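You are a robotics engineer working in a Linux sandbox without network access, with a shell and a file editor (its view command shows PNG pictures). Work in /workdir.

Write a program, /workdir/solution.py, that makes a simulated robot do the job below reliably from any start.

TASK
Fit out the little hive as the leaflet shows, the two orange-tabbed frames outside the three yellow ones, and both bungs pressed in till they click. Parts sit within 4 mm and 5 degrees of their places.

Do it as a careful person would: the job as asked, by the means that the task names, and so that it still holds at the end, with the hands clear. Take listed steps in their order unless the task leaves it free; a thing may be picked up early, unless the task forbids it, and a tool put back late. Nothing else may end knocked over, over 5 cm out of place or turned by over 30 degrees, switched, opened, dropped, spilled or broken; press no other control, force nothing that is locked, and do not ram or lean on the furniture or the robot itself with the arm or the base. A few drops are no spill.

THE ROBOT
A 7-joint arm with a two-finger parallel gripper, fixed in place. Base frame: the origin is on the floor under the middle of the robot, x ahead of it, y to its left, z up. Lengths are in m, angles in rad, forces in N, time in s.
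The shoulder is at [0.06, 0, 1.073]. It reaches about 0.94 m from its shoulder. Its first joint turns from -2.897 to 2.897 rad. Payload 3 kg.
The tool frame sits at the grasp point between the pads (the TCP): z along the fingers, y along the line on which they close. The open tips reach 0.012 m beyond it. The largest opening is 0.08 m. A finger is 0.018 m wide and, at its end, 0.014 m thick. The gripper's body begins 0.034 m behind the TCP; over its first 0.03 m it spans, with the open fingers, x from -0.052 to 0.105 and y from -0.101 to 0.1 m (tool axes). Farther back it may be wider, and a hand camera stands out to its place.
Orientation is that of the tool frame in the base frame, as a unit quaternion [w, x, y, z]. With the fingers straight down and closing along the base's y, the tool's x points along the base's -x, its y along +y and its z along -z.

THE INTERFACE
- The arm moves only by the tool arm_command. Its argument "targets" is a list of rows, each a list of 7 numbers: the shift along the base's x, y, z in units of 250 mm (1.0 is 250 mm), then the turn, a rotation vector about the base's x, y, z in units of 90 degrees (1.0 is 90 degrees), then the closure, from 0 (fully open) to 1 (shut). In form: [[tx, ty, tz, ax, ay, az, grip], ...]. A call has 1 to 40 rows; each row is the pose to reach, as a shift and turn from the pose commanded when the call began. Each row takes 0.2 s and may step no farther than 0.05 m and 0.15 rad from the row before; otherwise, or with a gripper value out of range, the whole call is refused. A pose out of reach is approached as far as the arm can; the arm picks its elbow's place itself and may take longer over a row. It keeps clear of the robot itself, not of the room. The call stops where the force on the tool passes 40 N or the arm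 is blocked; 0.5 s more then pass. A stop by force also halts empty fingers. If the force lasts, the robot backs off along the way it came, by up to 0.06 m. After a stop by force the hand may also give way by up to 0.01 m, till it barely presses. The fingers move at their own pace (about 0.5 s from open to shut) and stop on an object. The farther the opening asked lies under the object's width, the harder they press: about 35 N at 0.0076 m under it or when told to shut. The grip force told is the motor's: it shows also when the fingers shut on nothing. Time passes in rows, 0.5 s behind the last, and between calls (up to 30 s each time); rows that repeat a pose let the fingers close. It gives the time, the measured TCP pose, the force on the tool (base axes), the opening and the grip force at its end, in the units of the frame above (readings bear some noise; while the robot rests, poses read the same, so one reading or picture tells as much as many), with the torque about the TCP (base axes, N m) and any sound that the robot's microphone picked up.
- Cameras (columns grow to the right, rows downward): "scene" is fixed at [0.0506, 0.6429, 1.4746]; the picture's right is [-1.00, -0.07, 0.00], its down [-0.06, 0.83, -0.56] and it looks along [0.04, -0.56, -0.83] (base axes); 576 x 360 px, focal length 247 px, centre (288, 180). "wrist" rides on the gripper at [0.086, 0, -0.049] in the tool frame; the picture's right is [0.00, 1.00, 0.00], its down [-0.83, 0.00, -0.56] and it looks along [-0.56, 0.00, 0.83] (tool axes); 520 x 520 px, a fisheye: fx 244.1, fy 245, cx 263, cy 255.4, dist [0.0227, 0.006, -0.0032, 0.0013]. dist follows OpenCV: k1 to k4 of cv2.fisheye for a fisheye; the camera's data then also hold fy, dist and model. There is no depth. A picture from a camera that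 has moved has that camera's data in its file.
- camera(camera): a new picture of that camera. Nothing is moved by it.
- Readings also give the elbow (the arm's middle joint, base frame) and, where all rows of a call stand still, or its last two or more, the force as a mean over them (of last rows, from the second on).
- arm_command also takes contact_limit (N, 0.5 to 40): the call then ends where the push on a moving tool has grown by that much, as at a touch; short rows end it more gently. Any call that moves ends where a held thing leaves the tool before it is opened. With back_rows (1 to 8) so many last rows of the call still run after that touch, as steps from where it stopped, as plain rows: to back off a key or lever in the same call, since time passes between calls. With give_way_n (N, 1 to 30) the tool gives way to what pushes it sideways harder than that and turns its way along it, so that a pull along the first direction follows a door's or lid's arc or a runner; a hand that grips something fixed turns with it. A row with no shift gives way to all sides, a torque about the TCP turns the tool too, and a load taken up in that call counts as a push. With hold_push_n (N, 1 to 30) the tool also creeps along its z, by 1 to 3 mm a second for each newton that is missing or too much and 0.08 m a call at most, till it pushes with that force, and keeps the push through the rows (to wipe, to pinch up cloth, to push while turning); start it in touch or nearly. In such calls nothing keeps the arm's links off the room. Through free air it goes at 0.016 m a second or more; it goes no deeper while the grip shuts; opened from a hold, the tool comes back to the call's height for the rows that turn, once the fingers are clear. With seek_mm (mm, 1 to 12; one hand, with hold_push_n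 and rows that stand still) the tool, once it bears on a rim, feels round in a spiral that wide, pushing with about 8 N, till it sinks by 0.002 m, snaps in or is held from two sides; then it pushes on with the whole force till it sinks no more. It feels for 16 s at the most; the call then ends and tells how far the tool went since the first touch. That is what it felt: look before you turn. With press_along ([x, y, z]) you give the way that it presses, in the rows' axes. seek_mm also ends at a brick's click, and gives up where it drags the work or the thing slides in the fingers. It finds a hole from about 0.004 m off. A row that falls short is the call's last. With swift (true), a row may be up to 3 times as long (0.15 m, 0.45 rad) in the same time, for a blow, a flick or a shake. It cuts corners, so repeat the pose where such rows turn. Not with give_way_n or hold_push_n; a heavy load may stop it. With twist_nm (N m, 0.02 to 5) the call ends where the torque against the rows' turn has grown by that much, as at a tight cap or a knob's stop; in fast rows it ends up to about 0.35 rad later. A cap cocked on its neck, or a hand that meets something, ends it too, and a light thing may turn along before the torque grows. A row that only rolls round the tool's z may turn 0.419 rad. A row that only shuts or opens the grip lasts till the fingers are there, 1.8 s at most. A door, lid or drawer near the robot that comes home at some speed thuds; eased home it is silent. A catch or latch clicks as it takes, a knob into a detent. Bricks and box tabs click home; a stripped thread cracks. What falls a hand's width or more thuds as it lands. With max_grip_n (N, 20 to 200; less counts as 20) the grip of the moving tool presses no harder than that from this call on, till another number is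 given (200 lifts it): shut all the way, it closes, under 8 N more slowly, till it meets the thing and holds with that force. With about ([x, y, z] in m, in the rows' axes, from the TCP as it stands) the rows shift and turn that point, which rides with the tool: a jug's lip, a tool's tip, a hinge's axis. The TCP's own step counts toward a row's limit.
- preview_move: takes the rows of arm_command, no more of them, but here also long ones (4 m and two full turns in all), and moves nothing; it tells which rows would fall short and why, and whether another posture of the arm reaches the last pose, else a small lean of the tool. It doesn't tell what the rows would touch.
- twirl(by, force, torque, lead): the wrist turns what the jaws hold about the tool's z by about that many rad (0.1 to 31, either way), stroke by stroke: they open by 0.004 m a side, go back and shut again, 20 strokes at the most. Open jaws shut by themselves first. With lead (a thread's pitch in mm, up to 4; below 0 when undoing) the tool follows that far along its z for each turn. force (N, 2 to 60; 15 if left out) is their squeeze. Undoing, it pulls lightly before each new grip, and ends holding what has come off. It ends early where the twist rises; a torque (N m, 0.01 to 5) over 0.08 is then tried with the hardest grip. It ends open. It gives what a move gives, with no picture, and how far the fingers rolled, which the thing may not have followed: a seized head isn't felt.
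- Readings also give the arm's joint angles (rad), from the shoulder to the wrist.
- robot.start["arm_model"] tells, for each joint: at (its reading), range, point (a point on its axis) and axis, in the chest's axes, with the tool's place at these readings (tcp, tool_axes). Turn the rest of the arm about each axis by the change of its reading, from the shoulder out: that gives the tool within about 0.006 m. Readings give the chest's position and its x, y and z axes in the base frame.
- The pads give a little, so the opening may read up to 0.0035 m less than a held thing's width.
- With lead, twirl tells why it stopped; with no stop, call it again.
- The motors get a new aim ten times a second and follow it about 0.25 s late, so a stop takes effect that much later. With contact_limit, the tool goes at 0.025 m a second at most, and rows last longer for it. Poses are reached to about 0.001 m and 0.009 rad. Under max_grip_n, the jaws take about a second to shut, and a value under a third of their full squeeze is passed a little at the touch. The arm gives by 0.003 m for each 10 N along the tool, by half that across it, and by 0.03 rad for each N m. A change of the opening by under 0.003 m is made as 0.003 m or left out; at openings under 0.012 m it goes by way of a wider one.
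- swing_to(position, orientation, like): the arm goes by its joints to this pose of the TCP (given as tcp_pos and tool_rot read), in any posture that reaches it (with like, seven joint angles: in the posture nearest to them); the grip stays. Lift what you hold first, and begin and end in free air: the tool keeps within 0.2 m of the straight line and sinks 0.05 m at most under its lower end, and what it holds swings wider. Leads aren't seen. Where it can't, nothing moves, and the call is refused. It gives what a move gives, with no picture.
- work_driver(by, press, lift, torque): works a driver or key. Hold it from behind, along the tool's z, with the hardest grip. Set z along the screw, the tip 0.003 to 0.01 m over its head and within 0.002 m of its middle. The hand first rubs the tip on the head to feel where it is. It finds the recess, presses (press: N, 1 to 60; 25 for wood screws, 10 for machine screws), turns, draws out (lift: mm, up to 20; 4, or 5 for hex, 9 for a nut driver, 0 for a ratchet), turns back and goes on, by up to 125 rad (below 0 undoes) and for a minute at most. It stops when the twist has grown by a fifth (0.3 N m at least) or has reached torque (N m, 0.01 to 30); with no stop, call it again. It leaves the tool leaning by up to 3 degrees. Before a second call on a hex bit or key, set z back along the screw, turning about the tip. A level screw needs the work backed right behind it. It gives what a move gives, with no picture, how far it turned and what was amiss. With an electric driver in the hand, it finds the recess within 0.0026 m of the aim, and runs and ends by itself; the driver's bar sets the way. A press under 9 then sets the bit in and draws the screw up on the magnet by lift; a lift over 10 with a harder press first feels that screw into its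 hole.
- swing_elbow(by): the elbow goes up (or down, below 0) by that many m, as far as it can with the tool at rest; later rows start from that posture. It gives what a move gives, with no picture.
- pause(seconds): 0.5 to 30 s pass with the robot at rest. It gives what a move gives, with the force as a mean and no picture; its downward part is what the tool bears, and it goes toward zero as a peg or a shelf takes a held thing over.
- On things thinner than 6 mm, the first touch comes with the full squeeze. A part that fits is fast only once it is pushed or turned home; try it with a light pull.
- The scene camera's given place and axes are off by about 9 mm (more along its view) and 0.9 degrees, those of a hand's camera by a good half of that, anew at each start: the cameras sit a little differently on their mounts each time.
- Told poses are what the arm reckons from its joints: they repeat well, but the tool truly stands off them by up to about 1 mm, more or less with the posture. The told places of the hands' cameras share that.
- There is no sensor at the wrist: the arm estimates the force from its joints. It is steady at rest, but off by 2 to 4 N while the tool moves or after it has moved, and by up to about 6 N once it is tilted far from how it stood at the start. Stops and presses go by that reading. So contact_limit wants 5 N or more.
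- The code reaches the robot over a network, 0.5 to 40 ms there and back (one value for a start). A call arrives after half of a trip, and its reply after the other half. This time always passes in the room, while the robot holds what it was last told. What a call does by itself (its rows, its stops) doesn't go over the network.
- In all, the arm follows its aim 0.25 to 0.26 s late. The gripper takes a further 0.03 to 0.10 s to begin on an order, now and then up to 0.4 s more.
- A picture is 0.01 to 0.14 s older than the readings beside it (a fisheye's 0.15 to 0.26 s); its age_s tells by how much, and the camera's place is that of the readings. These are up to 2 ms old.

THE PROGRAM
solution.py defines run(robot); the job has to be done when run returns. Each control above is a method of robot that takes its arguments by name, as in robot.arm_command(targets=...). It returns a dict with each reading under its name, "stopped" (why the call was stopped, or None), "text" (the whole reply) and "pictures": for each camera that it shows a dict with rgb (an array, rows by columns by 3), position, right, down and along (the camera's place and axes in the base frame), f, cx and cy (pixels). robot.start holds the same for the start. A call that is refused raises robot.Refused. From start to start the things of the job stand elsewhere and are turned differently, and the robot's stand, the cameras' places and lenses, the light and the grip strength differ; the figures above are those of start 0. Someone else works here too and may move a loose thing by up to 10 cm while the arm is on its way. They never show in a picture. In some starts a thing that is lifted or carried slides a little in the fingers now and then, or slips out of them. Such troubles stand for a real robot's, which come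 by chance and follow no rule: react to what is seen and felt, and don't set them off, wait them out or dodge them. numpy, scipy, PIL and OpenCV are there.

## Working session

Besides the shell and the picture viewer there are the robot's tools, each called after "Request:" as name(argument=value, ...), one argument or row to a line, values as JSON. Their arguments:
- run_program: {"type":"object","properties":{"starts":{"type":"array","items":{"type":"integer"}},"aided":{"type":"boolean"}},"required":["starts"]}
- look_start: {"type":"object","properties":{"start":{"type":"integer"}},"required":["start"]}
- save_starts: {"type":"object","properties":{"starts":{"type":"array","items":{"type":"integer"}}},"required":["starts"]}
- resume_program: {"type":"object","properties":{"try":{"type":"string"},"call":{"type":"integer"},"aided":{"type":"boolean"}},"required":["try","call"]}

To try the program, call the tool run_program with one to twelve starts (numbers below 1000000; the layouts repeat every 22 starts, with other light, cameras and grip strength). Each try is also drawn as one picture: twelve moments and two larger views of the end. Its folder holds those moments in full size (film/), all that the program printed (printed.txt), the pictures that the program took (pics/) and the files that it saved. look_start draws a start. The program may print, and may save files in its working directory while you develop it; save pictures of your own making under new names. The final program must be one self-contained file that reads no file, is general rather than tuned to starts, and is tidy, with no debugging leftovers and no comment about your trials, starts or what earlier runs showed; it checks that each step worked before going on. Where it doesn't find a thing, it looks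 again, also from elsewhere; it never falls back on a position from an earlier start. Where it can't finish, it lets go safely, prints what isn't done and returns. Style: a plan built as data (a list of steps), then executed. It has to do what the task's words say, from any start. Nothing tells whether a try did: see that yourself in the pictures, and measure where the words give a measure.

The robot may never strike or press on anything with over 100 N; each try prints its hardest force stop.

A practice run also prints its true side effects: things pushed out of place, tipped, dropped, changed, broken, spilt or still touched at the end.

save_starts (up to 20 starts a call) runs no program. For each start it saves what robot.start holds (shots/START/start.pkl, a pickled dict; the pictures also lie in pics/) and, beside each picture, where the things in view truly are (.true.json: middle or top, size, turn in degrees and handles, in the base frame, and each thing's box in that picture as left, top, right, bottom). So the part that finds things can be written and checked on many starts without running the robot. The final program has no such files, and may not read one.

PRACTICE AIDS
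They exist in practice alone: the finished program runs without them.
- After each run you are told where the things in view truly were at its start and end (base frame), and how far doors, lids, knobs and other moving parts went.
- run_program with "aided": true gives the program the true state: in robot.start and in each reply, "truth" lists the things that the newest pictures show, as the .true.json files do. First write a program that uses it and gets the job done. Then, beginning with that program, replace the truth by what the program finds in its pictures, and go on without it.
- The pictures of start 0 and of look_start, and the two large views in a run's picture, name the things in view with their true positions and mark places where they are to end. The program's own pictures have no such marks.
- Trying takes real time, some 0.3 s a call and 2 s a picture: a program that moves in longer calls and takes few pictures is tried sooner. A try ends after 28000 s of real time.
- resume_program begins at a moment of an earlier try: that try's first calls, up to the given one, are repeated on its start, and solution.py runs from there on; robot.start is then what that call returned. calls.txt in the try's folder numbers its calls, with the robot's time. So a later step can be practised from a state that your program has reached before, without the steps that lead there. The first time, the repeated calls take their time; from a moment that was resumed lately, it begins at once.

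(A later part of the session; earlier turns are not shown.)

```bash
cd /workdir; cat src/c_vision.py src/d_search.py
```

```text
# ---------------------------------------------------------------- pictures

class View:
    """A picture of the hand camera, with the state of the hand when it was taken."""

    def __init__(self, picture, tool, opening, mount):
        self.rgb = np.asarray(picture["rgb"], np.uint8)
        self.image = cv2.GaussianBlur(self.rgb.astype(np.float32), (0, 0), 0.6)
        self.focal = np.array([picture["f"], picture["fy"]])
        self.centre = np.array([picture["cx"], picture["cy"]])
        self.bend = np.r_[picture["dist"][::-1], 1.0]
        self.told = shift(*picture["position"])
        axes = np.array([picture["right"], picture["down"], picture["along"]]).T
        self.told[:3, :3] = Rotation.from_matrix(axes).as_matrix()
        self.tool, self.opening = tool, opening
        self.load = []
        self.likeness = {}
        self.set_mount(mount)

    def imagined(self, tool):
        """What this view would be with the tool, and all that it holds, at another pose."""
        view, change = copy.copy(self), tool @ inv(self.tool)
        view.tool, view.pose, view.eye = tool, change @ self.pose, apply(change, self.eye)
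        view.load = [(shape, change @ pose) for shape, pose in self.load]
        return view

    def set_mount(self, mount):
        self.pose = self.told @ shift(*mount[3:]) @ turn(*mount[:3])
        self.eye = self.pose[:3, 3]

    def pixels(self, points):
        local = (points - self.eye) @ self.pose[:3, :3]
        off = np.hypot(local[..., 0], local[..., 1]) + 1e-12
        angle = np.arctan2(off, local[..., 2])
        return local[..., :2] * (angle * np.polyval(self.bend, angle ** 2) / off)[..., None] * self.focal + self.centre

    def rays(self, pixels):
        flat = (pixels - self.centre) / self.focal
        angle = bent = np.linalg.norm(flat, axis=-1, keepdims=True)
        for _ in range(6):
            angle = bent / np.polyval(self.bend, angle ** 2)
        return np.concatenate([unit(flat) * np.sin(angle), np.cos(angle)], -1) @ self.pose[:3, :3].T

    def on_level(self, pixels, height):
        rays = self.rays(pixels)
        return self.eye + rays * ((height - self.eye[2]) / np.minimum(rays[..., 2:], -1e-6))

    def shows(self, points, others=()):
        """Which points are in the picture and hidden neither by the hand, nor its load, nor the other things."""
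        pixels = self.pixels(points)
        size = np.array(self.rgb.shape[1::-1])
        seen = (np.abs(pixels - size / 2) < size / 2 - 6).all(1)
        seen &= np.linalg.norm((pixels - self.centre) / self.focal, axis=1) < 1.1
        _, *fingers = hand_parts(self.tool, self.opening)
        screens = [(*near, 1.5 * MM) for near in fingers + self.load] + [(*other, 0.5 * MM) for other in others]
        for shape, pose, grow in screens:
            back = inv(pose)
            seen[seen] = ~shape.hides(apply(back, self.eye), apply(back, points[seen]), grow)
        local, eye = apply(inv(self.tool), points), apply(inv(self.tool), self.eye)
        behind = local[:, 2] - eye[2] < (local[:, 0] - eye[0]) * (-32 * MM - eye[2]) / (20 * MM - eye[0])
        return seen & ~behind

    def sample(self, pixels, image=None):
        pixels = pixels.astype(np.float32)
        return cv2.remap(self.image if image is None else image, pixels[..., 0], pixels[..., 1],
                         cv2.INTER_LINEAR, borderMode=cv2.BORDER_REPLICATE)


def visible_edges(shape, pose, view, others=()):
    """Indices of the shape's edge points that should show as edges in the view."""
    eye = apply(inv(pose), view.eye)
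    sight = unit(eye - shape.edge)
    one, two = (sight * shape.one).sum(1), (sight * shape.two).sum(1)
    able = np.where(shape.smooth, one * two <= 0, np.maximum(one, two) > 0.02)
    index = np.flatnonzero(able & (np.abs((sight * shape.tangent).sum(1)) < 0.97))
    index = index[view.shows(apply(pose, shape.edge[index]), others)]
    return index[~shape.hides(eye, shape.edge[index] + 0.5 * MM * sight[index])]


class Edges:
    """What a view shows across each visible edge point of a thing, up to `reach` pixels to either side."""
    STEP = 0.5

    def __init__(self, shape, pose, view, others, reach):
        self.index = visible_edges(shape, pose, view, others)
        self.view, self.reach = view, reach
        self.points = apply(pose, shape.edge[self.index])
        pixels = view.pixels(self.points)
        slope = np.stack([view.pixels(self.points + 0.1 * MM * e) - pixels for e in np.eye(3)], -1) / (0.1 * MM)
        along = unit(np.einsum("nij,nj->ni", slope, shape.tangent[self.index] @ pose[:3, :3].T))
        across = along[:, ::-1] * (1, -1)
        self.rate = np.einsum("ni,nij->nj", across, slope)
        self.offsets = np.arange(-reach, reach + 0.1, self.STEP)
        self.strength = self.peak = self.place = np.zeros((len(pixels), len(self.offsets)))
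        if not len(pixels):
            return
        wider = np.arange(-reach - 1.5, reach + 1.6, self.STEP)
        line = pixels[:, None] + wider[:, None] * across[:, None]
        colour = sum(view.sample(line + k * along[:, None]) for k in (-1.2, 0, 1.2)) / 3
        step = np.linalg.norm(colour[:, 4:] - colour[:, :-4], axis=2)
        before, here, after = step[:, :-2], step[:, 1:-1], step[:, 2:]
        faint = 7 + 0.09 * colour[:, 3:-3].mean(2)
        self.strength = here ** 2 / (here ** 2 + faint ** 2)
        self.peak = self.strength * ((here >= before) & (here > after))
        nudge = (after - before) / np.maximum(4 * here - 2 * before - 2 * after, 1e-3)
        self.place = self.offsets + self.STEP * np.clip(nudge, -0.5, 0.5)

    def jacobian(self, frame):
        """Pixels across the edge for each small turn and shift of the thing in this frame."""
        return np.c_[np.cross(self.points - frame[:3, 3], self.rate) @ frame[:3, :3], self.rate @ frame[:3, :3]]

    def match(self, expected, width):
        """For each point, the picture's edge nearest to the expected offset, and a weight for it."""
        weights = self.peak * np.exp(-0.5 * ((self.place - expected[:, None]) / width) ** 2)
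        best = np.arange(len(weights)), weights.argmax(1)
        return self.place[best], weights[best]

    def votes(self, expected, width):
        """For each column of expected offsets, how well the picture's edges agree with it."""
        near = np.exp(-0.5 * ((self.offsets[:, None] - self.offsets) / width) ** 2)
        merit = np.minimum(self.peak ** 2 @ near, np.max(self.peak ** 2, axis=1, keepdims=True))
        merit[:, [0, -1]] = merit.mean(1, keepdims=True)
        bins = np.clip((expected + self.reach) / self.STEP + 0.5, 0, len(self.offsets) - 1).astype(int)
        return np.take_along_axis(merit, bins, 1).sum(0)


def settle(edges, jacobians, start, widths):
    """Robust least squares on matched edges; the unknowns are scaled to a spread of one."""
    answer = np.zeros(len(start))
    for width in widths:
        normal, right = np.eye(len(start)) * 2.0, -2.0 * start
        for seen, jacobian in zip(edges, jacobians):
            offset, weight = seen.match(jacobian @ answer, width)
            normal += jacobian.T * weight @ jacobian
            right += jacobian.T * weight @ offset
        answer = np.linalg.solve(normal, right)
    return answer


def fit(shape, pose, views, frame, spread, others=(), rounds=3):
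    """Move the pose till the shape's edges lie on the views' edges.

    `spread` tells how far off it may be, as turns about and shifts along the frame's axes.
    Returns the pose and the share of its visible edges that are there.
    """
    spread = np.asarray(spread, float)
    scale = np.diag(spread)[:, spread > 0]
    total = np.zeros(scale.shape[1])
    random = np.random.default_rng(1)

    def moved(by):
        step = scale @ by
        return frame @ shift(*step[3:]) @ turn(*step[:3]) @ inv(frame) @ pose

    for search in (1.0, 0.3, 0, 0)[-rounds - 1:]:
        nearest = min(np.linalg.norm(view.eye - apply(pose, shape.middle)) for view in views)
        sway = np.linalg.norm(spread[3:]) + np.linalg.norm(spread[:3]) * shape.radius
        reach = int(np.clip(1.3 * search * sway * 245 / nearest, 4, 30))
        edges = [Edges(shape, moved(total), view, others, reach) for view in views]
        edges = [seen for seen in edges if len(seen.index)]
        if sum(len(seen.index) for seen in edges) < 12:
            return pose, 0.0
        jacobians = [seen.jacobian(frame) @ scale for seen in edges]
        if search:
            best = np.zeros(len(total))
            for size in search * np.array([1, 0.4, 0.15]):
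                tries = best + size * np.r_[[0 * best], random.uniform(-1.6, 1.6, (700, len(best)))]
                width = max(0.9, 0.22 * reach * size / search)
                votes = sum(seen.votes(j @ tries.T, width) for seen, j in zip(edges, jacobians))
                best = tries[np.argmax(votes * np.exp(-0.02 * ((total + tries) ** 2).sum(1)))]
            total = total + best
        else:
            step = settle(edges, jacobians, total, (1.5, 1.2, 1.0, 0.8, 0.8))
            total = total + step
    found = np.concatenate([seen.match(j @ step, 1.0)[1] for seen, j in zip(edges, jacobians)])
    return moved(total), found.mean()


def fit_standing(shape, pose, views, others=(), astray=8 * MM, askew=5 * DEG):
    """The fit of a thing that rests on something level."""
    return fit(shape, pose, views, shift(*apply(pose, shape.middle)), (0, 0, askew, astray, astray, 0), others)


def fit_freely(kind, pose, views, others, size):
    """The fit of a thing that may be tilted in any way.  A round one is given the roll that makes its x level."""
    spread = size * np.array([6 * DEG, 6 * DEG, 6 * DEG * (not kind.round), 4 * MM, 4 * MM, 4 * MM])
    pose, share = fit(kind.shape, pose, views, pose @ shift(*kind.shape.middle), spread, others)
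    return pose @ turn(z=-np.arctan2(pose[2, 0], pose[2, 1]) * kind.round), share


def best_views(shape, pose, views, others, count=4):
    """The views that show most of the placed shape."""
    middle = apply(pose, shape.middle)
    return sorted(views, key=lambda v: -len(visible_edges(shape, pose, v, others)) / np.linalg.norm(v.eye - middle))[:count]


def mount_from_features(views):
    """How the camera sits on the hand, from spots that show in more than one view."""
    sift, matcher = cv2.SIFT_create(1200, contrastThreshold=0.012), cv2.BFMatcher()
    spots = []
    for view in views:
        keys, codes = sift.detectAndCompute(cv2.cvtColor(view.rgb, cv2.COLOR_RGB2GRAY), None)
        rays = view.rays(np.array([key.pt for key in keys]) - 0.25)
        clear = view.shows(view.eye + 0.3 * rays)
        spots.append((rays[clear] @ view.pose[:3, :3], codes[clear]))
    pairs = []
    for i, j in itertools.combinations(range(len(views)), 2):
        if 0.03 < np.linalg.norm(views[i].eye - views[j].eye) < 0.4:
            pairs += [(i, j, *spots[i][0][a.queryIdx], *spots[j][0][a.trainIdx])
                      for a, b in matcher.knnMatch(spots[i][1], spots[j][1], k=2) if a.distance < 0.7 * b.distance]
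    pairs = np.array(pairs).reshape(-1, 8)
    told = np.array([view.told for view in views])

    def misfit(mount, some):
        poses = told @ shift(*mount[3:]) @ turn(*mount[:3])
        one, two = poses[some[:, 0].astype(int)], poses[some[:, 1].astype(int)]
        a = np.einsum("nij,nj->ni", one[:, :3, :3], some[:, 2:5])
        b = np.einsum("nij,nj->ni", two[:, :3, :3], some[:, 5:8])
        base = unit(one[:, :3, 3] - two[:, :3, 3])
        across = np.cross(base, a), np.cross(base, b)
        return 245 * (across[0] * b).sum(1) / np.sqrt((across[0] ** 2 + across[1] ** 2).sum(1))

    mount = np.zeros(6)
    for width in (5, 2, 1, 0.5):
        good = pairs[np.abs(misfit(mount, pairs)) < 4 * width]
        mount = least_squares(lambda m: np.r_[misfit(m, good), m / 0.02], mount,
                              loss="cauchy", f_scale=width, x_scale=0.01).x
    return mount


def mount_from_edges(views, mount, standing):
    """Refine the mount together with the table's height and the poses of things that stand on it.

    `standing` is a list of (shape, pose).  Returns the mount and the new poses.
    """
    poses = [pose for _, pose in standing]
    mount_spread = np.array([0.005] * 3 + [2 * MM] * 3)
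    spread = np.array([0, 0, 0.02, 2 * MM, 2 * MM, 2 * MM])
    for widths in ((2.5, 2, 1.5), (1.2, 1, 0.8, 0.8)):
        edges, jacobians = [], []
        for k, (shape, _) in enumerate(standing):
            others = [(standing[n][0], poses[n]) for n in range(len(poses)) if n != k]
            for view in views:
                seen = Edges(shape, poses[k], view, others, 5)
                own = seen.jacobian(shift(*poses[k][:3, 3])) * spread
                jacobian = np.zeros((len(own), 7 + 3 * len(poses)))
                jacobian[:, :6] = -seen.jacobian(view.pose) * mount_spread
                jacobian[:, [7 + 3 * k, 8 + 3 * k, 9 + 3 * k, 6]] = own[:, 2:]
                edges.append(seen)
                jacobians.append(jacobian)
        step = settle(edges, jacobians, np.zeros(7 + 3 * len(poses)), widths)
        mount = mount + step[:6] * mount_spread
        for view in views:
            view.set_mount(mount)
        for k, pose in enumerate(poses):
            yaw, x, y, z = step[[7 + 3 * k, 8 + 3 * k, 9 + 3 * k, 6]] * spread[2:]
            poses[k] = shift(*(pose[:3, 3] + (x, y, z))) @ turn(z=yaw) @ shift(*-pose[:3, 3]) @ pose
    return mount, poses


# ---------------------------------------------------------------- finding things

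# log(red/green), log(blue/green) and log(green), each against the table's; then how much they vary.
TINTS = {
    "table": (0.01, 0.0, -0.05, 0.038, 0.038, 0.4),
    "blue": (-0.35, 0.28, 0.3, 0.09, 0.08, 0.45),
    "green": (-0.4, -0.2, -0.6, 0.14, 0.14, 0.7),
    "red": (0.76, 0.06, -0.4, 0.17, 0.08, 0.45),
    "orange": (0.53, -0.29, -0.15, 0.12, 0.1, 0.45),
    "comb": (0.45, -0.47, -0.4, 0.11, 0.11, 0.65),
    "yellow": (0.01, -0.54, 0.55, 0.06, 0.13, 0.38),
    "sheet": (0.04, -0.43, 0.3, 0.065, 0.1, 0.7),
    "gold": (0.19, -0.46, 0.15, 0.1, 0.13, 0.5),
    "cork": (0.14, -0.22, 0.3, 0.065, 0.06, 0.45),
    "pine": (0.03, -0.125, 0.72, 0.06, 0.06, 0.22),
    "wood": (0.09, -0.16, 0.15, 0.07, 0.07, 0.6),
    "slate": (-0.085, 0.1, 0.43, 0.04, 0.05, 0.25),
    "grey": (-0.07, 0.07, 0.3, 0.055, 0.07, 0.5),
    "white": (-0.11, 0.12, 0.9, 0.05, 0.07, 0.25),
    "dark": (-0.16, 0.055, -0.6, 0.06, 0.06, 0.5),
    "stripes": (0.0, 0.0, 0.0, 0.03, 0.03, 0.3),
}


def strangeness(view, colour, table_rgb):
    """For each pixel, how far its tint is from that material's: the square of the distance, in spreads."""
    if colour == "stripes":
        light = np.log(view.image.mean(2) + 8)
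        ripple = np.clip(400 * np.abs(light - cv2.GaussianBlur(light, (0, 0), 2)), 0, 100)
        return np.float32((100 - cv2.medianBlur(np.uint8(ripple), 11)) / 15) ** 2
    logs = np.log((view.image / table_rgb + 0.05) / 1.05)
    tint = np.dstack([logs[..., 0] - logs[..., 1], logs[..., 2] - logs[..., 1], logs[..., 1]])
    return (((tint - TINTS[colour][:3]) / TINTS[colour][3:]) ** 2).sum(2).astype(np.float32)


def likeness(view, colour, table_rgb):
    """For each pixel, how much it looks like that material: 0 to 1."""
    if colour not in view.likeness:
        own, table = (strangeness(view, c, table_rgb) for c in (colour, "table"))
        view.likeness[colour] = np.clip(0.5 + (table - own) / 4, 0, 1) / (1 + (own / 7) ** 3)
    return view.likeness[colour]


def colour_share(shape, pose, views, table_rgb, others=(), only=None):
    """How much of the thing's visible surface has the colour that it should have."""
    values = []
    for view in views:
        eye = apply(inv(pose), view.eye)
        sight = unit(eye - shape.face)
        index = np.flatnonzero(((sight * shape.normal).sum(1) > 0.3) & np.isin(shape.face_colour, only or list(TINTS)))
        index = index[::1 + len(index) // 400]
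        index = index[view.shows(apply(pose, shape.face[index]), others)]
        index = index[~shape.hides(eye, shape.face[index] + 0.5 * MM * sight[index])]
        for colour in set(shape.face_colour[index]):
            pixels = view.pixels(apply(pose, shape.face[index[shape.face_colour[index] == colour]]))
            values += list(view.sample(pixels[None], likeness(view, colour, table_rgb))[0])
    return np.sum(values) / (len(values) + 3)


def stencil(shape, rest, colours):
    """Points of the resting thing that show from above, and points beside it: (place, colour, weight)."""
    random = np.random.default_rng(2)
    above = apply(inv(rest), np.array([0, 0, 50.0]))
    top = np.flatnonzero((shape.normal @ rest[2, :3] > 0.6) & np.isin(shape.face_colour, colours))
    top = top[~shape.hides(above, shape.face[top] + 0.5 * MM * rest[2, :3])]
    marks = []
    for colour in set(shape.face_colour[top]):
        points = apply(rest, shape.face[top[shape.face_colour[top] == colour]])
        inside = points[random.permutation(len(points))[:60]]
        angles = random.uniform(0, 2 * np.pi, 1500)
        beside = points[random.integers(len(points), size=1500)] + 12 * MM * np.c_[np.cos(angles), np.sin(angles), 0 * angles]
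        beside = beside[cKDTree(points[:, :2]).query(beside[:, :2])[0] > 7 * MM][:60]
        marks += [(p, colour, 1 / len(inside)) for p in inside] + [(p, colour, -0.7 / len(beside)) for p in beside]
    count = len(set(shape.face_colour[top]))
    return [(p, colour, weight / count) for p, colour, weight in marks]


def likely_poses(kind, rests, views, table, table_rgb, area, others, count):
    """The resting poses within the area (low and high corner) that the colours speak for most."""
    cell, layer = 4 * MM, 7 * MM
    rim = int(kind.shape.radius / cell) + 6
    xs, ys = (np.arange(low - rim * cell, high + rim * cell, cell) for low, high in zip(*area))
    floor = np.stack(np.meshgrid(xs, ys, [0.0], indexing="ij"), -1).reshape(-1, 3)
    maps = {}

    def votes(colour, level):
        if (colour, level) not in maps:
            points = floor + (0, 0, table + level * layer)
            total, weight = np.zeros(len(points)), np.full(len(points), 0.3)
            for view in views:
                near = np.minimum((0.35 / np.linalg.norm(points - view.eye, axis=1)) ** 2, 2) * view.shows(points, others)
                pixels = view.pixels(points).reshape(len(xs), len(ys), 2)
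                total += near * view.sample(pixels, likeness(view, colour, table_rgb)).ravel()
                weight += near
            maps[colour, level] = (total / weight).reshape(len(xs), len(ys)).astype(np.float32)
        return maps[colour, level]

    peaks = []
    for rest in rests:
        marks = stencil(kind.shape, rest, kind.colours)
        round_ = kind.round and abs(rest[2, 2]) > 0.99
        for yaw in [0.0] if round_ else np.arange(0, 2 * np.pi, min(12 * DEG, 7 * MM / kind.shape.radius)):
            score = np.zeros((len(xs) - 2 * rim, len(ys) - 2 * rim), np.float32)
            places = apply(turn(z=yaw), np.array([mark[0] for mark in marks]))
            for (x, y, z), (_, colour, weight) in zip(places, marks):
                i, j = rim + round(x / cell), rim + round(y / cell)
                score += np.float32(weight) * votes(colour, round(z / layer))[i:i + len(score), j:j + score.shape[1]]
            best = (score >= cv2.dilate(score, np.ones((7, 7)))) & (score > 0.12)
            peaks += [(score[i, j], shift(xs[i + rim], ys[j + rim], table) @ turn(z=yaw) @ rest)
                      for i, j in np.argwhere(best)]
    poses = []
    for _, pose in sorted(peaks, key=lambda peak: -peak[0])[:400]:
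        if len(poses) < count and not any(kind.same(pose, other, 15 * MM, 20 * DEG) for other in poses):
            poses.append(pose)
    return poses


class Clues:
    """Where in a view the given colours show although the known things don't account for them."""

    def __init__(self, view, colours, known, table, table_rgb):
        self.view = view
        size = view.rgb.shape[1::-1]
        rays = view.rays(np.dstack(np.meshgrid(*[np.arange(0.5, n, 2) for n in size])))
        ends = (view.eye + rays * np.minimum((view.eye[2] - table) / np.maximum(-rays[..., 2:], 1e-3), 1)).reshape(-1, 3)
        expected = np.full(len(ends), "table", object)
        for shape, pose in known:
            share, piece = shape.first_hit(apply(inv(pose), view.eye), apply(inv(pose), ends))
            ends = view.eye + share[:, None] * (ends - view.eye)
            expected[share < 1] = shape.colours[piece[share < 1]]

        def picture(values):
            return cv2.resize(np.float32(values).reshape(rays.shape[:2]), size, interpolation=cv2.INTER_NEAREST)

        def density(colour):
            return (1 + strangeness(view, colour, table_rgb) / 8) ** -5.5 / np.prod(TINTS[colour][3:]) / 1000

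        self.depth = picture(np.linalg.norm(ends - view.eye, axis=1) * view.shows(ends))
        usual = 0.004 + np.max([density(colour) * cv2.dilate(picture(expected == colour), np.ones((3, 3)))
                                for colour in set(expected) & set(TINTS)], 0)
        own = np.array([0.005 + density(colour) for colour in colours], np.float32)
        self.evidence = (own - usual) / (own + usual)

    def at(self, points, colours):
        """For points with these colours (by number): the evidence from -1 to 1, and whether they show at all."""
        column, row = np.moveaxis(np.clip(self.view.pixels(points) + 0.5, 0, len(self.depth) - 1).astype(int), -1, 0)
        shown = np.linalg.norm(points - self.view.eye, axis=-1) < self.depth[row, column] + 4 * MM
        return self.evidence[colours, row, column] * shown, shown


class Hunt:
    """The search for a thing that may lie in any way, within a box (low and high corner)."""
    CELL = 4 * MM

    def __init__(self, kind, views, known, table, table_rgb, bounds):
        self.kind, self.shape, self.bounds = kind, kind.shape, bounds
        self.random = np.random.default_rng(3)
        self.colours = sorted(set(self.shape.face_colour) & set(TINTS))
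        self.clues = [Clues(view, self.colours, known, table, table_rgb) for view in views]
        self.ways = unit(self.random.normal(size=(250, 3)))
        self.exposed = np.array([np.maximum(self.shape.normal @ way, 0)
                                 * ~self.shape.hides(self.shape.middle + 0.3 * way, self.shape.face + 0.5 * MM * way)
                                 for way in self.ways])
        axes = [np.arange(low, high, self.CELL, np.float32) for low, high in bounds.T]
        self.cells = np.stack(np.meshgrid(*axes, indexing="ij", copy=False), -1)
        self.solid = self.cells[..., 2] < table - 2 * MM
        for shape, pose in known:
            corners = apply(pose, shape.corners)
            i, j, k = (slice(*np.searchsorted(axis, (span.min(), span.max()))) for axis, span in zip(axes, corners.T))
            for cells, solid in zip(self.cells[i, j, k], self.solid[i, j, k]):
                solid |= shape.distance(apply(inv(pose), cells)) < -1.5 * MM

    def marks(self, count):
        """Some of the thing's face points, a fair number of each colour: indices, colours and weights."""
        faces = [np.flatnonzero(self.shape.face_colour == colour) for colour in self.colours]
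        shares = np.sqrt([len(face) for face in faces])
        picked = [self.random.permutation(face)[:int(count * share / shares.sum()) + 1] for face, share in zip(faces, shares)]
        sizes = [len(some) for some in picked]
        return np.concatenate(picked), np.repeat(range(len(faces)), sizes), np.repeat(shares / shares.sum() / sizes, sizes)

    def score(self, poses, marks):
        """How much the clues speak for each pose, less what of the thing would be inside others."""
        index, colours, weights = marks
        points = apply_each(poses, self.shape.face[index])
        total, exposed = 0, self.exposed[:, index]
        for clues in self.clues:
            eye = np.einsum("nij,ni->nj", poses[:, :3, :3], clues.view.eye - poses[:, :3, 3]) - self.shape.middle
            total = total + exposed[(eye @ self.ways.T).argmax(1)] * clues.at(points, colours)[0]
        cells = np.clip((points - self.bounds[0]) / self.CELL + 0.5, 0, np.array(self.solid.shape) - 1).astype(int)
        return (total * 4 / len(self.clues) - 1.5 * self.solid[tuple(np.moveaxis(cells, -1, 0))]) @ weights

    def agreement(self, spots):
        """For each colour and spot, how much the views agree that the colour is there."""
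        seen = [clues.at(spots, np.arange(len(self.colours))[:, None]) for clues in self.clues]
        return sum(evidence for evidence, _ in seen) / (0.7 + sum(shown for _, shown in seen))

    def guesses(self, count):
        """Poses that put some point of the thing where its colour shows in all views."""
        spots = self.cells[::2, ::2][~self.solid[::2, ::2]]
        merit = np.hstack([self.agreement(some) for some in np.array_split(spots, 12)]).clip(0) ** 6 + 1e-12
        poses = np.tile(np.eye(4), (count, 1, 1))
        poses[:, :3, :3] = Rotation.random(count, random_state=self.random).as_matrix()
        index, colours, _ = self.marks(300)
        anchors = self.random.integers(len(index), size=count)
        for colour, row in enumerate(merit):
            some = colours[anchors] == colour
            poses[some, :3, 3] = (self.random.choice(spots, some.sum(), p=row / row.sum())
                                  - np.einsum("nij,nj->ni", poses[some, :3, :3], self.shape.face[index[anchors[some]]]))
        return poses

    def varied(self, poses, count, size):
        """For each pose: itself, some that are turned over, and others at random around it."""
        steps = np.tile(np.eye(4), (len(poses), count, 1, 1))
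        scale = size * self.random.uniform(0.2, 1, (len(poses), count, 1))
        turns = self.random.normal(0, 20 * DEG, (len(poses), count, 3)) * scale
        turns[:, 1:4] = np.eye(3) * self.random.choice([np.pi, np.pi / 2, -np.pi / 2], (len(poses), 3, 1))
        steps[..., :3, :3] = Rotation.from_rotvec(turns.reshape(-1, 3)).as_matrix().reshape(-1, count, 3, 3)
        steps[..., :3, 3] = (self.random.normal(0, 0.2 * self.shape.radius, turns.shape) * scale
                             + self.shape.middle - steps[..., :3, :3] @ self.shape.middle)
        steps[:, 0] = np.eye(4)
        return poses[:, None] @ steps

    def best(self, count):
        """The likeliest poses, unlike each other."""
        poses = self.guesses(12000)
        marks = self.marks(50)
        scores = np.concatenate([self.score(some, marks) for some in np.split(poses, 4)])
        for keep, size, marks in ((240, 1, 70), (120, 0.7, 90), (60, 0.4, 130), (30, 0.25, 200), (count, 0.12, 300)):
            poses, marks = self.unlike(poses[np.argsort(-scores)], keep), self.marks(marks)
            for _ in range(3):
                tries = self.varied(poses, 14 + 480 // keep, size)
                table = self.score(tries.reshape(-1, 4, 4), marks).reshape(len(poses), -1)
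                poses, scores = tries[np.arange(len(poses)), table.argmax(1)], table.max(1)
        return list(poses)

    def unlike(self, poses, count):
        """The first so many poses, leaving out those that are much like an earlier one."""
        poses = poses[:4 * count]
        middles = poses[:, :3, :3] @ self.shape.middle + poses[:, :3, 3]
        alike = np.linalg.norm(middles[:, None] - middles, axis=2) < 0.2 * self.shape.radius
        for axis in [2] if self.kind.round else [2, 0]:
            cosines = poses[:, :3, axis] @ poses[:, :3, axis].T
            alike &= (cosines if axis == 2 or len(self.kind.twins) == 1 else np.abs(cosines)) > np.cos(14 * DEG)
        kept = []
        for k in range(len(poses)):
            if len(kept) < count and not alike[k, kept].any():
                kept.append(k)
        return poses[kept]
```

```bash
cd /workdir; cat src/e_arm.py src/f_bench.py
```

```text
# ---------------------------------------------------------------- the arm

DOWN = turn(y=np.pi)


class Trouble(Exception):
    """Something did not go as meant; the message says what."""


def raised(pose, by):
    return shift(z=by) @ pose


def lean_and_yaw(tool):
    """The tool's orientation as a turn about the vertical, followed by a lean (a rotation vector)."""
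    axis = np.cross((0, 0, -1), tool[:3, 2])
    lean = unit(axis) * np.arctan2(np.linalg.norm(axis), -tool[2, 2])
    return lean, heading(turn(*-lean) @ tool @ DOWN)


class Reach:
    """The arm's geometry: tells which poses of the tool it reaches with room to spare."""

    def __init__(self, start):
        model, chest = start["arm_model"], np.array(start["chest position"])
        self.zero = np.array(model["at"])
        self.points, self.axes = np.array(model["point"]) + chest, unit(np.array(model["axis"]))
        self.tcp = np.array(model["tcp"]) + chest
        self.turned = Rotation.from_matrix(np.array(model["tool_axes"]).T).as_matrix()
        self.low, self.high = (np.array(model["range"]) + (0.12, -0.12)).T
        self.low[3] = 0.68
        self.shoulder = self.points[0]

    def radius(self, points):
        return np.linalg.norm((points - self.shoulder)[..., :2], axis=-1)

    def azimuth(self, points):
        return np.arctan2(points[..., 1] - self.shoulder[1], points[..., 0] - self.shoulder[0])

    def _forward(self, joints):
        turned, moved = np.eye(3)[None], np.zeros((1, 3))
        points, axes = np.zeros((2, len(joints), 7, 3))
        for i, (point, axis, angle) in enumerate(zip(self.points, self.axes, (joints - self.zero).T)):
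            points[:, i], axes[:, i] = turned @ point + moved, turned @ axis
            turned = turned @ Rotation.from_rotvec(angle[:, None] * axis).as_matrix()
            moved = points[:, i] - turned @ point
        return turned @ self.tcp + moved, turned @ self.turned, points, axes

    def wrists(self, joints):
        return self._forward(joints)[2][:, 5]

    def solve(self, tools):
        """Joint angles for each pose, with the elbow up, and whether they reach it."""
        tools = np.array(tools).reshape(-1, 4, 4)
        joints = np.tile([0, 0.5, 0, 1.7, 0, 0.9, 0], (len(tools), 1))
        joints[:, 0] = self.azimuth(tools[:, :3, 3] - 0.2 * tools[:, :3, 2])
        joints[:, 6] = joints[:, 0] - [lean_and_yaw(tool)[1] for tool in tools]
        for step in range(24):
            tcp, turned, points, axes = self._forward(joints)
            twist = Rotation.from_matrix(tools[:, :3, :3] @ turned.transpose(0, 2, 1)).as_rotvec()
            miss = np.c_[tools[:, :3, 3] - tcp, 0.3 * twist]
            jacobian = np.concatenate([np.cross(axes, tcp[:, None] - points), 0.3 * axes], 2)
            square = jacobian.transpose(0, 2, 1) @ jacobian + 2e-4 * np.eye(6)
            change = (jacobian @ np.linalg.solve(square, miss[..., None]))[..., 0]
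            joints += change / np.maximum(1, np.abs(change).max(1, keepdims=True) / 0.4)
            joints[:, 2] *= 0.8 if step < 14 else 1
            joints[:, :6] = np.clip(joints[:, :6], self.low[:6], self.high[:6])
        middle = (self.low[6] + self.high[6]) / 2
        joints[:, 6] = middle + wrap(joints[:, 6] - middle)
        return joints, (np.abs(miss).max(1) < 0.7 * MM) & (np.abs(joints[:, 6] - middle) < self.high[6] - middle)


class Arm:
    """Moves the tool through poses of the base frame."""

    def __init__(self, robot):
        self.robot, self.reach = robot, Reach(robot.start)
        self.asked, self.clicked = 0.08, False
        self._note(robot.start)

    def _note(self, reply):
        self.reply = reply
        w, *xyz = reply["tool_rot"]
        self.tool = shift(*reply["tcp_pos"])
        self.tool[:3, :3] = Rotation.from_quat([*xyz, w]).as_matrix()
        self.opening, self.joints = reply["gripper_width"], np.array(reply["joint angles"])
        self.clicked |= any(line.startswith("heard") and ("snap" in line or "click" in line)
                            for line in reply.get("text", "").splitlines())

    def run(self, poses, **options):
        """Go through the poses, one each row.  False if something stopped the arm."""
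        for first in range(0, len(poses), 40):
            start = poses[first - 1] if first else self.tool
            rows = [[*((pose - start)[:3, 3] / 0.25), *(rotvec(pose @ inv(start)) / (np.pi / 2)), 1 - self.asked / 0.08]
                    for pose in poses[first:first + 40]]
            try:
                self._note(self.robot.arm_command(targets=np.round(rows, 5).tolist(), **options))
            except self.robot.Refused as refusal:
                raise Trouble(f"a move was refused: {refusal}") from refusal
            if self.reply["stopped"] or "heard" in self.reply["text"]: log("   stop:", self.reply["stopped"], [l for l in self.reply["text"].splitlines() if "heard" in l], self.reply["force"], self.reply["wrist_torque"]) #DEV
            if self.reply["stopped"]:
                return False
        return True

    def line(self, start, goal, step, spin=None):
        """Poses on the way to the goal, eased at both ends."""
        (lean_a, yaw_a), (lean_b, yaw_b) = lean_and_yaw(start), lean_and_yaw(goal)
        spin = wrap(yaw_b - yaw_a) if spin is None else spin + wrap(yaw_b - yaw_a - spin)
        way = (goal - start)[:3, 3]
        angle = abs(spin) + np.linalg.norm(lean_b - lean_a)
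        count = int(1.25 * max(np.linalg.norm(way) / step, angle / min(0.14, 4.5 * step))) + 1
        speeds = np.clip(np.minimum(np.arange(count) + 1, count - np.arange(count)) / (0.2 * count + 1), 0, 1)
        return [shift(*(start[:3, 3] + t * way)) @ turn(*(lean_a + t * (lean_b - lean_a))) @ turn(z=yaw_a + t * spin) @ DOWN
                for t in np.cumsum(speeds) / speeds.sum()]

    def spin_to(self, goal):
        """How far the tool turns about the vertical on its way to the goal, given the wrist's range."""
        swing = self.reach.azimuth(goal[:3, 3]) - self.reach.azimuth(self.tool[:3, 3])
        return swing - (self.reach.solve([goal])[0][0, 6] - self.joints[6])

    def move(self, goal, step=0.03, rest=0):
        return self.run(self.line(self.tool, goal, step) + [goal] * rest)

    def travel(self, goal, level, load, step):
        """Up, across and down to the goal.  On the way across, the load (points of the tool's frame) is above the level."""
        spin = self.spin_to(goal)
        hang = max(-(load @ pose[2, :3]).min() for pose in [self.tool, *self.line(self.tool, goal, 0.1, spin)])
        up, over = (raised(pose, max(0, level + hang - pose[2, 3])) for pose in (self.tool, goal))
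        return self.run(self.line(self.tool, up, step) + self.line(up, over, step, spin)
                        + self.line(over, goal, step) + [goal] * 2)

    def swing(self, goal):
        """Go by the joints, into the posture that Reach plans with, if the robot will."""
        *xyz, w = Rotation.from_matrix(goal[:3, :3]).as_quat().tolist()
        try:
            self._note(self.robot.swing_to(position=goal[:3, 3].tolist(), orientation=[w, *xyz],
                                           like=self.reach.solve([goal])[0][0].tolist()))
        except self.robot.Refused as refusal:
            print(f"No swing: {refusal}")

    def settle(self, goal):
        """Go to a pose close by, exactly."""
        for _ in range(2):
            distance, angle = apart(self.tool, goal)
            if distance < 0.3 * MM and angle < 0.2 * DEG:
                break
            if not self.move(goal, 0.01, rest=1):
                return False
        return True

    def feel(self, goal, limit=7.0, step=4 * MM):
        """Go straight to the goal, but stop at a touch.  Returns the distance left."""
        start, way = self.tool, (goal - self.tool)[:3, 3]
        count = int(np.linalg.norm(way) / step) + 1
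        twist = rotvec(goal @ inv(start))
        self.run([shift(*(start[:3, 3] + t * way)) @ turn(*(t * twist)) @ shift(*-start[:3, 3]) @ start
                  for t in np.arange(1, count + 1) / count], contact_limit=limit)
        return max(0.0, (goal - self.tool)[:3, 3] @ unit(way))

    def lower(self, goal, gently):
        """Feel down to a goal below, the last stretch slowly.  Returns the height left."""
        above = raised(goal, gently)
        if self.tool[2, 3] < above[2, 3] + 5 * MM or self.feel(above, 8.0, 4.5 * MM) < 2 * MM:
            self.feel(goal, 7.0, 2 * MM)
        return self.tool[2, 3] - goal[2, 3]

    def press(self):
        """Push straight down till it clicks."""
        for force in (27.0, 33.0):
            if not self.clicked:
                self.feel(raised(self.tool, -24 * MM), force, 1.5 * MM)

    def set_opening(self, opening):
        self.asked = min(opening, 0.08)
        self.run([self.tool] * 4)


# ---------------------------------------------------------------- what is on the bench

KIT = {"hive": 1, "crown board": 1, "roof": 1, "orange frame": 2, "yellow frame": 3, "grid": 1,
       "feeder": 1, "float": 1, "bung": 2, "holder": 1, "gate": 1}
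HANGING = ("orange frame", "yellow frame", "grid")
RACK_PITCH = 38
WORK_AREA = np.array([(0.3, -0.42), (0.98, 0.8)])
BENCH_HEIGHT = 0.74
SWING_SAG = 40 * MM
# Where the tool goes to overlook the bench: x, y, height over the bench, yaw and lean away from the camera.
OUTLOOKS = [(0.58, -0.2, 0.3, -20, 20), (0.62, 0.0, 0.3, 0, 15), (0.74, -0.08, 0.3, 150, 10),
            (0.7, 0.26, 0.32, 175, 10), (0.56, 0.42, 0.28, 100, 15), (0.55, 0.5, 0.28, 35, 10),
            (0.56, 0.28, 0.25, 10, -15), (0.6, 0.24, 0.28, -70, 35), (0.52, 0.12, 0.24, -70, 10)]
MORE_OUTLOOKS = [(0.5, -0.3, 0.22, -90, 20), (0.76, -0.24, 0.25, 90, 15), (0.76, 0.1, 0.27, 170, 20),
                 (0.64, 0.42, 0.28, 150, 10), (0.48, 0.6, 0.24, 60, 20), (0.45, 0.3, 0.22, 30, 25)]


@dataclass(eq=False)
class Thing:
    name: str
    pose: np.ndarray
    fitted: bool = False

    @property
    def kind(self):
        return KINDS[self.name]

    @property
    def shape(self):
        return self.kind.shape

    @property
    def big(self):
        return self.shape.radius > 0.12

    @property
    def middle(self):
        return apply(self.pose, self.shape.middle)


class Bench:
    """The things on the bench, and the looking that keeps their poses true."""

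    def __init__(self, arm):
        self.arm = arm
        self.things = []
        self.mount = np.zeros(6)
        self.table, self.table_rgb = BENCH_HEIGHT, None
        self.ground, self.view = None, None
        self.held, self.in_hand = None, None

    def named(self, name):
        return [thing for thing in self.things if thing.name == name]

    @property
    def hive(self):
        return self.named("hive")[0]

    def others(self, *leave_out):
        return [(thing.shape, thing.pose) for thing in self.things if thing not in leave_out]

    def level(self, *leave_out):
        """The height above which there is free air."""
        return max([apply(pose, shape.corners)[:, 2].max() for shape, pose in self.others(*leave_out)]
                   + [self.table + HIVE.high[2]]) + 20 * MM

    def room(self, parts, *leave_out):
        """The clearance of placed shapes to the things."""
        return clearance(parts, self.others(*leave_out))

    def over_table(self, parts):
        return min(apply(pose, shape.corners)[:, 2].min() for shape, pose in parts) - self.table

    def on_ground(self, shape, pose, overhang=0.0):
        """Whether the shape stands within the part of the bench that was seen to bear things."""
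        return (apply(pose, shape.corners)[:, :2] @ self.ground[:, :2].T + self.ground[:, 2]).max() < overhang

    def whole(self, thing):
        """The thing and all that goes along with it."""
        return [thing] + [part for part in self.things if part.fitted and thing is self.hive]

    def moved(self, thing, pose):
        change = pose @ inv(thing.pose)
        for part in self.whole(thing):
            part.pose = change @ part.pose

    def outline(self):
        """The corners of the hand and of what it holds, in the tool's frame."""
        parts = hand_parts(np.eye(4), 0.08) + ([(self.held.shape, self.in_hand)] if self.held else [])
        return np.vstack([apply(pose, shape.corners) for shape, pose in parts])

    def above(self, tool, spare=0.0):
        """The pose straight above this one from which the hand and its load can travel."""
        return raised(tool, max(0, self.level() + spare - apply(tool, self.outline())[:, 2].min()))

    def go_to(self, tool, exactly=True):
        """Travel above all things.  The empty hand swings, which keeps the arm's posture tidy."""
        arm = self.arm
        far = apart(arm.tool, tool)[0] > 0.12 or abs(arm.spin_to(tool)) > 1 or abs(arm.joints[2]) > 0.6
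        for swing in (far and not self.held, True):
            if swing:
                if self.above(arm.tool, SWING_SAG)[2, 3] > arm.tool[2, 3] + 5 * MM:
                    arm.move(self.above(arm.tool, SWING_SAG), 0.045)
                arm.swing(self.above(tool, SWING_SAG))
            if not arm.travel(tool, self.level(), self.outline(), 0.03 if self.held else 0.045):
                raise Trouble(arm.reply["stopped"])
            distance, angle = apart(arm.tool, tool)
            if not exactly or distance < 8 * MM and angle < 4 * DEG:
                return
            log("   SHORT", distance / MM, angle / DEG, arm.joints) #DEV
        raise Trouble("the arm does not get there")

    def look(self):
        picture = self.arm.robot.camera(camera="wrist")["pictures"]["wrist"]
        self.view = View(picture, self.arm.tool, self.arm.opening, self.mount)
        if self.held:
            self.view.load = [(self.held.shape, self.find_in_hand(self.view))]
        return self.view

    def find_in_hand(self, view):
        """The pose of the held thing, which may have slid or swung in the fingers."""
        guess = view.tool @ self.in_hand
        usual = np.array([1.5 * DEG, 4 * DEG, 2 * DEG, 2.5 * MM, 0.8 * MM, 2.5 * MM])
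        fits = [fit(self.held.shape, guess, [view], view.tool, usual * wider) for wider in (1, (1, 4, 3, 3, 1, 3))]
        pose, share = fits[int(fits[1][1] > fits[0][1] + 0.05)]
        log("   in hand", [round(float(q), 2) for _, q in fits], off(view.tool, pose @ inv(self.in_hand))) #DEV
        if share > 0.3:
            change = inv(view.tool) @ pose @ inv(self.in_hand)
            if abs(change[0, 3]) < self.held.kind.vague:
                change[0, 3] = 0
            self.in_hand = change @ self.in_hand
        return view.tool @ self.in_hand

    def screens(self, thing):
        """The things that may hide this one."""
        return self.others(thing, self.held)

    def look_at(self, thing, upright=False, unlike=()):
        """Go to where the camera tells the thing's pose best, and look.

        upright: its height is wanted too.  unlike: views from whose places to keep away.
        """
        places = [self.above(shift(*thing.middle) @ turn(z=yaw) @ shift(x=back) @ DOWN)
                  for yaw in np.arange(12) * np.pi / 6 for back in (0.03, -0.04, -0.1)]

        def doubt(tool):
            seen = Edges(thing.shape, thing.pose, self.view.imagined(tool), self.screens(thing), 1)
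            slopes = seen.jacobian(shift(*thing.middle))[:, 2:5 + upright] / (thing.shape.radius, 1, 1, 1)[:3 + upright]
            way = np.linalg.norm(tool[:3, 3] - self.arm.tool[:3, 3]) + 0.1 * abs(self.arm.spin_to(tool))
            return np.sqrt(np.trace(inv(slopes.T @ slopes + np.eye(3 + upright)))) * (1 + way)

        places = [place for place, reached in zip(places, self.arm.reach.solve(places)[1]) if reached
                  and all(np.linalg.norm(view.imagined(place).eye - view.eye) > 60 * MM for view in unlike)]
        if places:
            self.go_to(min(places, key=doubt))
        return self.look()

    def look_around(self, thing):
        """Views of the thing from two opposite sides, so that the camera's errors cancel."""
        pairs = [[self.above(shift(*thing.middle) @ turn(z=heading(thing.pose) + yaw + side) @ shift(x=back) @ DOWN, 20 * MM)
                  for side in (0, np.pi)] for yaw in np.array([0, 20, -20, 45, -45, 90]) * DEG for back in (0, 0.04)]
        pair = next((pair for pair in pairs if self.arm.reach.solve(pair)[1].all()), None)
        if pair is None:
            first = self.look_at(thing)
            return [first, self.look_at(thing, unlike=[first])]
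        return [self.look_from(tool) for tool in sorted(pair, key=lambda tool: abs(self.arm.spin_to(tool)))]

    def look_over(self, spot):
        """Views of the surroundings of a spot from four sides."""
        reach = self.arm.reach
        spot = reach.shoulder + (spot - reach.shoulder) * np.clip(reach.radius(spot), 0.45, 0.72) / reach.radius(spot)
        places = [self.above(shift(*spot[:2], self.table + 0.22) @ turn(z=reach.azimuth(spot) + yaw) @ DOWN)
                  for yaw in np.array([-135, -45, 45, 135]) * DEG]
        places.sort(key=self.arm.spin_to, reverse=bool(self.arm.joints[6] < 0))
        return [self.look_from(tool) for tool in places]

    def look_from(self, tool):
        self.go_to(tool, exactly=False)
        return self.look()

    def confirm(self, thing, views, astray=4 * MM, slack=0.0):
        """Whether the thing is seen close to where it is thought to be.  Its pose is corrected if off by over the slack."""
        others = self.screens(thing)
        askew = 0 if thing.kind.round and abs(thing.pose[2, 2]) > 0.99 else min(6 * DEG, astray / thing.shape.radius)
        pose, edges = fit_standing(thing.shape, thing.pose, views, others, astray, askew)
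        colour = self.colour(thing.kind, pose, views, others)
        log("   confirm", thing.name, edges, colour, off(thing.pose, pose)) #DEV
        seen = edges > 0.35 and edges * colour > 0.15 or thing.big and edges > 0.6
        if seen and not thing.kind.same(pose, thing.pose, slack, slack / thing.shape.radius):
            self.moved(thing, pose)
        return seen

    def overlook(self, outlooks):
        return [self.look_from(self.above(shift(x, y, self.table + height) @ turn(z=yaw * DEG) @ turn(y=lean * DEG) @ DOWN))
                for x, y, height, yaw, lean in outlooks]

    def survey(self):
        """Calibrate the camera and find everything."""
        views = self.overlook(OUTLOOKS)
        self.take_stock(views)
        if self.missing():
            views += self.overlook(MORE_OUTLOOKS)
            self.find_standing(views)
        if not self.named("hive"):
            raise Trouble("the hive is not to be seen")
        self.place_rack()
        feet = np.vstack([apply(pose, shape.corners)[:, :2] for shape, pose in self.others()])
        self.ground = ConvexHull(feet).equations

    def place_rack(self):
        """The rack is told by what hangs in it."""
        hanging = np.array([thing.pose for thing in self.things if thing.name in HANGING])
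        if len(hanging):
            yaw = np.angle(np.exp(2j * np.arctan2(hanging[:, 1, 1], hanging[:, 0, 1])).sum()) / 2
            places = apply(turn(z=-yaw), hanging[:, :3, 3])
            middle = np.median(places[:, 0]), (places[:, 1].min() + places[:, 1].max()) / 2, self.table
            self.things.append(Thing("rack", turn(z=yaw) @ shift(*middle)))

    def take_stock(self, views):
        self.mount = mount_from_features(views)
        for view in views:
            view.set_mount(self.mount)
        spots = np.array([(x, y, self.table) for x in np.arange(0.5, 0.85, 0.01) for y in np.arange(-0.15, 0.45, 0.01)])
        self.table_rgb = np.median(np.vstack([v.sample(v.pixels(spots[v.shows(spots)])[None])[0] for v in views]), 0)
        self.find_standing(views, ["hive"])
        if self.things:
            hive = self.hive
            hive.pose = fit(HIVE, hive.pose, views, hive.pose, (0, 0, DEG, 2 * MM, 2 * MM, 6 * MM))[0]
            self.table = hive.pose[2, 3]
            self.find_standing(views, ["crown board", "roof"])
            self.mount, poses = mount_from_edges(views, self.mount, self.others())
            for thing, pose in zip(self.things, poses):
                thing.pose = pose
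            self.table = hive.pose[2, 3]
        self.find_standing(views, [name for name in self.missing() if name != "gate"])
        gate = Thing("gate", np.eye(4))
        if self.search(gate, views, WORK_AREA) and self.is_seen(gate, views):
            self.things.append(gate)
        self.find_standing(views)

    def missing(self):
        return [name for name, count in KIT.items() if len(self.named(name)) < count]

    def find_standing(self, views, names=None):
        """Find the missing things that stand or hang as usual."""
        for name in names or self.missing():
            kind, wanted = KINDS[name], KIT[name] - len(self.named(name))
            screens = [(HIVE_BLOCK, hive.pose) for hive in self.named("hive")]
            beside = [frame.pose @ at(side * RACK_PITCH, 0, -6) for frame in self.things for side in (-1, 1)
                      if frame.name in HANGING and name == "grid"]
            guesses = beside or likely_poses(kind, kind.stowed or kind.rests[:1], views, self.table, self.table_rgb,
                                             WORK_AREA, screens, 3 + 2 * wanted)
            found = sorted((self.judge(kind, pose, views) for pose in guesses), key=lambda pair: -pair[0])
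            log(name, np.array([q for q, _ in found])) #DEV
            for quality, pose in found:
                if quality > 0.2 and len(self.named(name)) < KIT[name] and self.room([(kind.shape, pose)]) > -3 * MM \
                        and not any(kind.same(pose, twin.pose, 15 * MM, np.pi) for twin in self.named(name)):
                    self.things.append(Thing(name, self.facing(pose, views) if name == "hive" else pose))

    def judge(self, kind, pose, views):
        """Fit a standing thing of that kind near the pose.  Returns how well it is seen there, and the pose."""
        others = [other for other in self.others() if gap(other, (kind.shape, pose)) > -6 * MM]
        views = best_views(kind.shape, pose, views, others)
        pose, edges = fit_standing(kind.shape, pose, views, others, 6 * MM, 0 if kind.round else 6 * DEG)
        return edges * self.colour(kind, pose, views, others), pose

    def colour(self, kind, pose, views, others):
        """How well the kind's colours show.  Of a tilted thing, one of them may be hidden."""
        shares = [colour_share(kind.shape, pose, views, self.table_rgb, others, [c]) for c in kind.colours]
        return min(shares) if pose[2, 2] > 0.99 else colour_share(kind.shape, pose, views, self.table_rgb, others)

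    def facing(self, pose, views):
        """Of the hive's two ways round, the one whose landing board and label are there."""
        def evidence(way):
            front = colour_share(HIVE_FRONT, way, views, self.table_rgb, [(HIVE_BLOCK, way)])
            way, edges = fit_standing(HIVE, way, views, (), 2 * MM, DEG)
            return edges + 0.3 * front, way
        return max(map(evidence, (pose, pose @ turn(z=np.pi))), key=lambda pair: pair[0])[1]

    def slots(self, thing):
        """The poses in which the thing may hang in the hive or in the rack."""
        if thing.name not in HANGING:
            return []
        hung = shift(z=-thing.shape.high[2])
        return ([hive.pose @ at(x, 0, 120) @ hung for hive in self.named("hive") for x in SLOTS]
                + [rack.pose @ at(0, RACK_PITCH * k, 104) @ turn(z=np.pi / 2) @ hung
                   for rack in self.named("rack") for k in np.arange(-2.5, 3)])

    def search(self, thing, views, area, hints=()):
        """Give the thing the pose that the views speak for most, however it lies.  False if there is none."""
        kind, others = thing.kind, self.others(*self.whole(thing), self.held)
        bounds = np.c_[area, (self.table - 8 * MM, self.table + 0.22)]
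        hunt = Hunt(kind, views, others, self.table, self.table_rgb, bounds)
        screens = [(HIVE_BLOCK, hive.pose) for hive in self.named("hive") if hive is not thing]
        guesses = likely_poses(kind, kind.stowed + kind.rests, views, self.table, self.table_rgb, area, screens, 6)
        if thing.name == "hive":
            guesses = [self.facing(fit_standing(HIVE, pose, views, others)[0], views) for pose in guesses[:3]]
        else:
            guesses += [*hints, *self.slots(thing), *hunt.best(14)]
        marks, found = hunt.marks(600), []
        for size, count in ((1, len(guesses)), (1.6, 3), (0.6, 2)):
            for pose in guesses[:count]:
                self.moved(thing, pose)
                others = self.screens(thing)
                near = best_views(kind.shape, pose, views, others)
                pose, edges = fit_freely(kind, pose, near, others, size)
                shown = sum(len(visible_edges(kind.shape, pose, view, others)) for view in near)
                found.append(((edges - 0.3) * shown * np.sqrt(max(hunt.score(pose[None], marks)[0], 0.001)), pose))
            found.sort(key=lambda pair: -pair[0])
            guesses = [pose for _, pose in found]
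        log("   search", thing.name, np.array([q for q, _ in found[:8]]), [np.round(apply(p, kind.shape.middle) / MM).tolist() for _, p in found[:1]]) #DEV
        if found and found[0][0] > 0:
            self.moved(thing, guesses[0])
            return True
        return False

    def is_seen(self, thing, views):
        """Whether the views show the thing where a search has put it.  If it rests as usual, it is set level."""
        kind, others = thing.kind, self.screens(thing)
        views = best_views(kind.shape, thing.pose, views, others, 5)
        pose, edges = fit_freely(kind, thing.pose, views, others, 0.6)
        for rest in [raised(rest, self.table) for rest, _, _ in kind.landings] + self.slots(thing):
            level, lowest = (apply(one, kind.shape.corners)[:, 2].min() for one in (rest, pose))
            if abs(level - lowest) < 5 * MM and rest[2, :3] @ pose[2, :3] > np.cos(12 * DEG if kind.round else 7 * DEG):
                flush = grounded(kind.shape, turned_up(pose, rest[2, :3], kind.shape.middle), level)
                flush, share = fit_standing(kind.shape, flush, views, others, 2 * MM, 2 * DEG * (not kind.round))
                if share > edges - 0.04:
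                    pose, edges = flush, share
                break
        colour = colour_share(kind.shape, pose, views, self.table_rgb, others)
        log("   seen", thing.name, edges, colour, apply(pose, kind.shape.middle) / MM, np.arccos(pose[2, 2].clip(-1, 1)) / DEG) #DEV
        self.moved(thing, pose)
        return edges > 0.45 and colour > 0.3 and self.room([(kind.shape, pose)], *self.whole(thing), self.held) > -6 * MM

    def find_again(self, thing, hints=()):
        """Look for a thing that is not where it was: close by first, then all over the bench."""
        lost, nearby = thing.pose, thing.middle[:2] + np.array([[-0.22], [0.22]])
        views = self.look_over(thing.middle)
        for outlooks, area in (((), nearby), ((), nearby), (OUTLOOKS, WORK_AREA), (MORE_OUTLOOKS, WORK_AREA)):
            views += self.overlook(outlooks)
            if self.search(thing, views, area, hints):
                first = self.look_at(thing, upright=True)
                views += [first, self.look_at(thing, upright=True, unlike=[first])]
                if self.is_seen(thing, views):
                    return
            self.moved(thing, lost)
        raise Trouble(f"the {thing.name} is not to be seen")
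```

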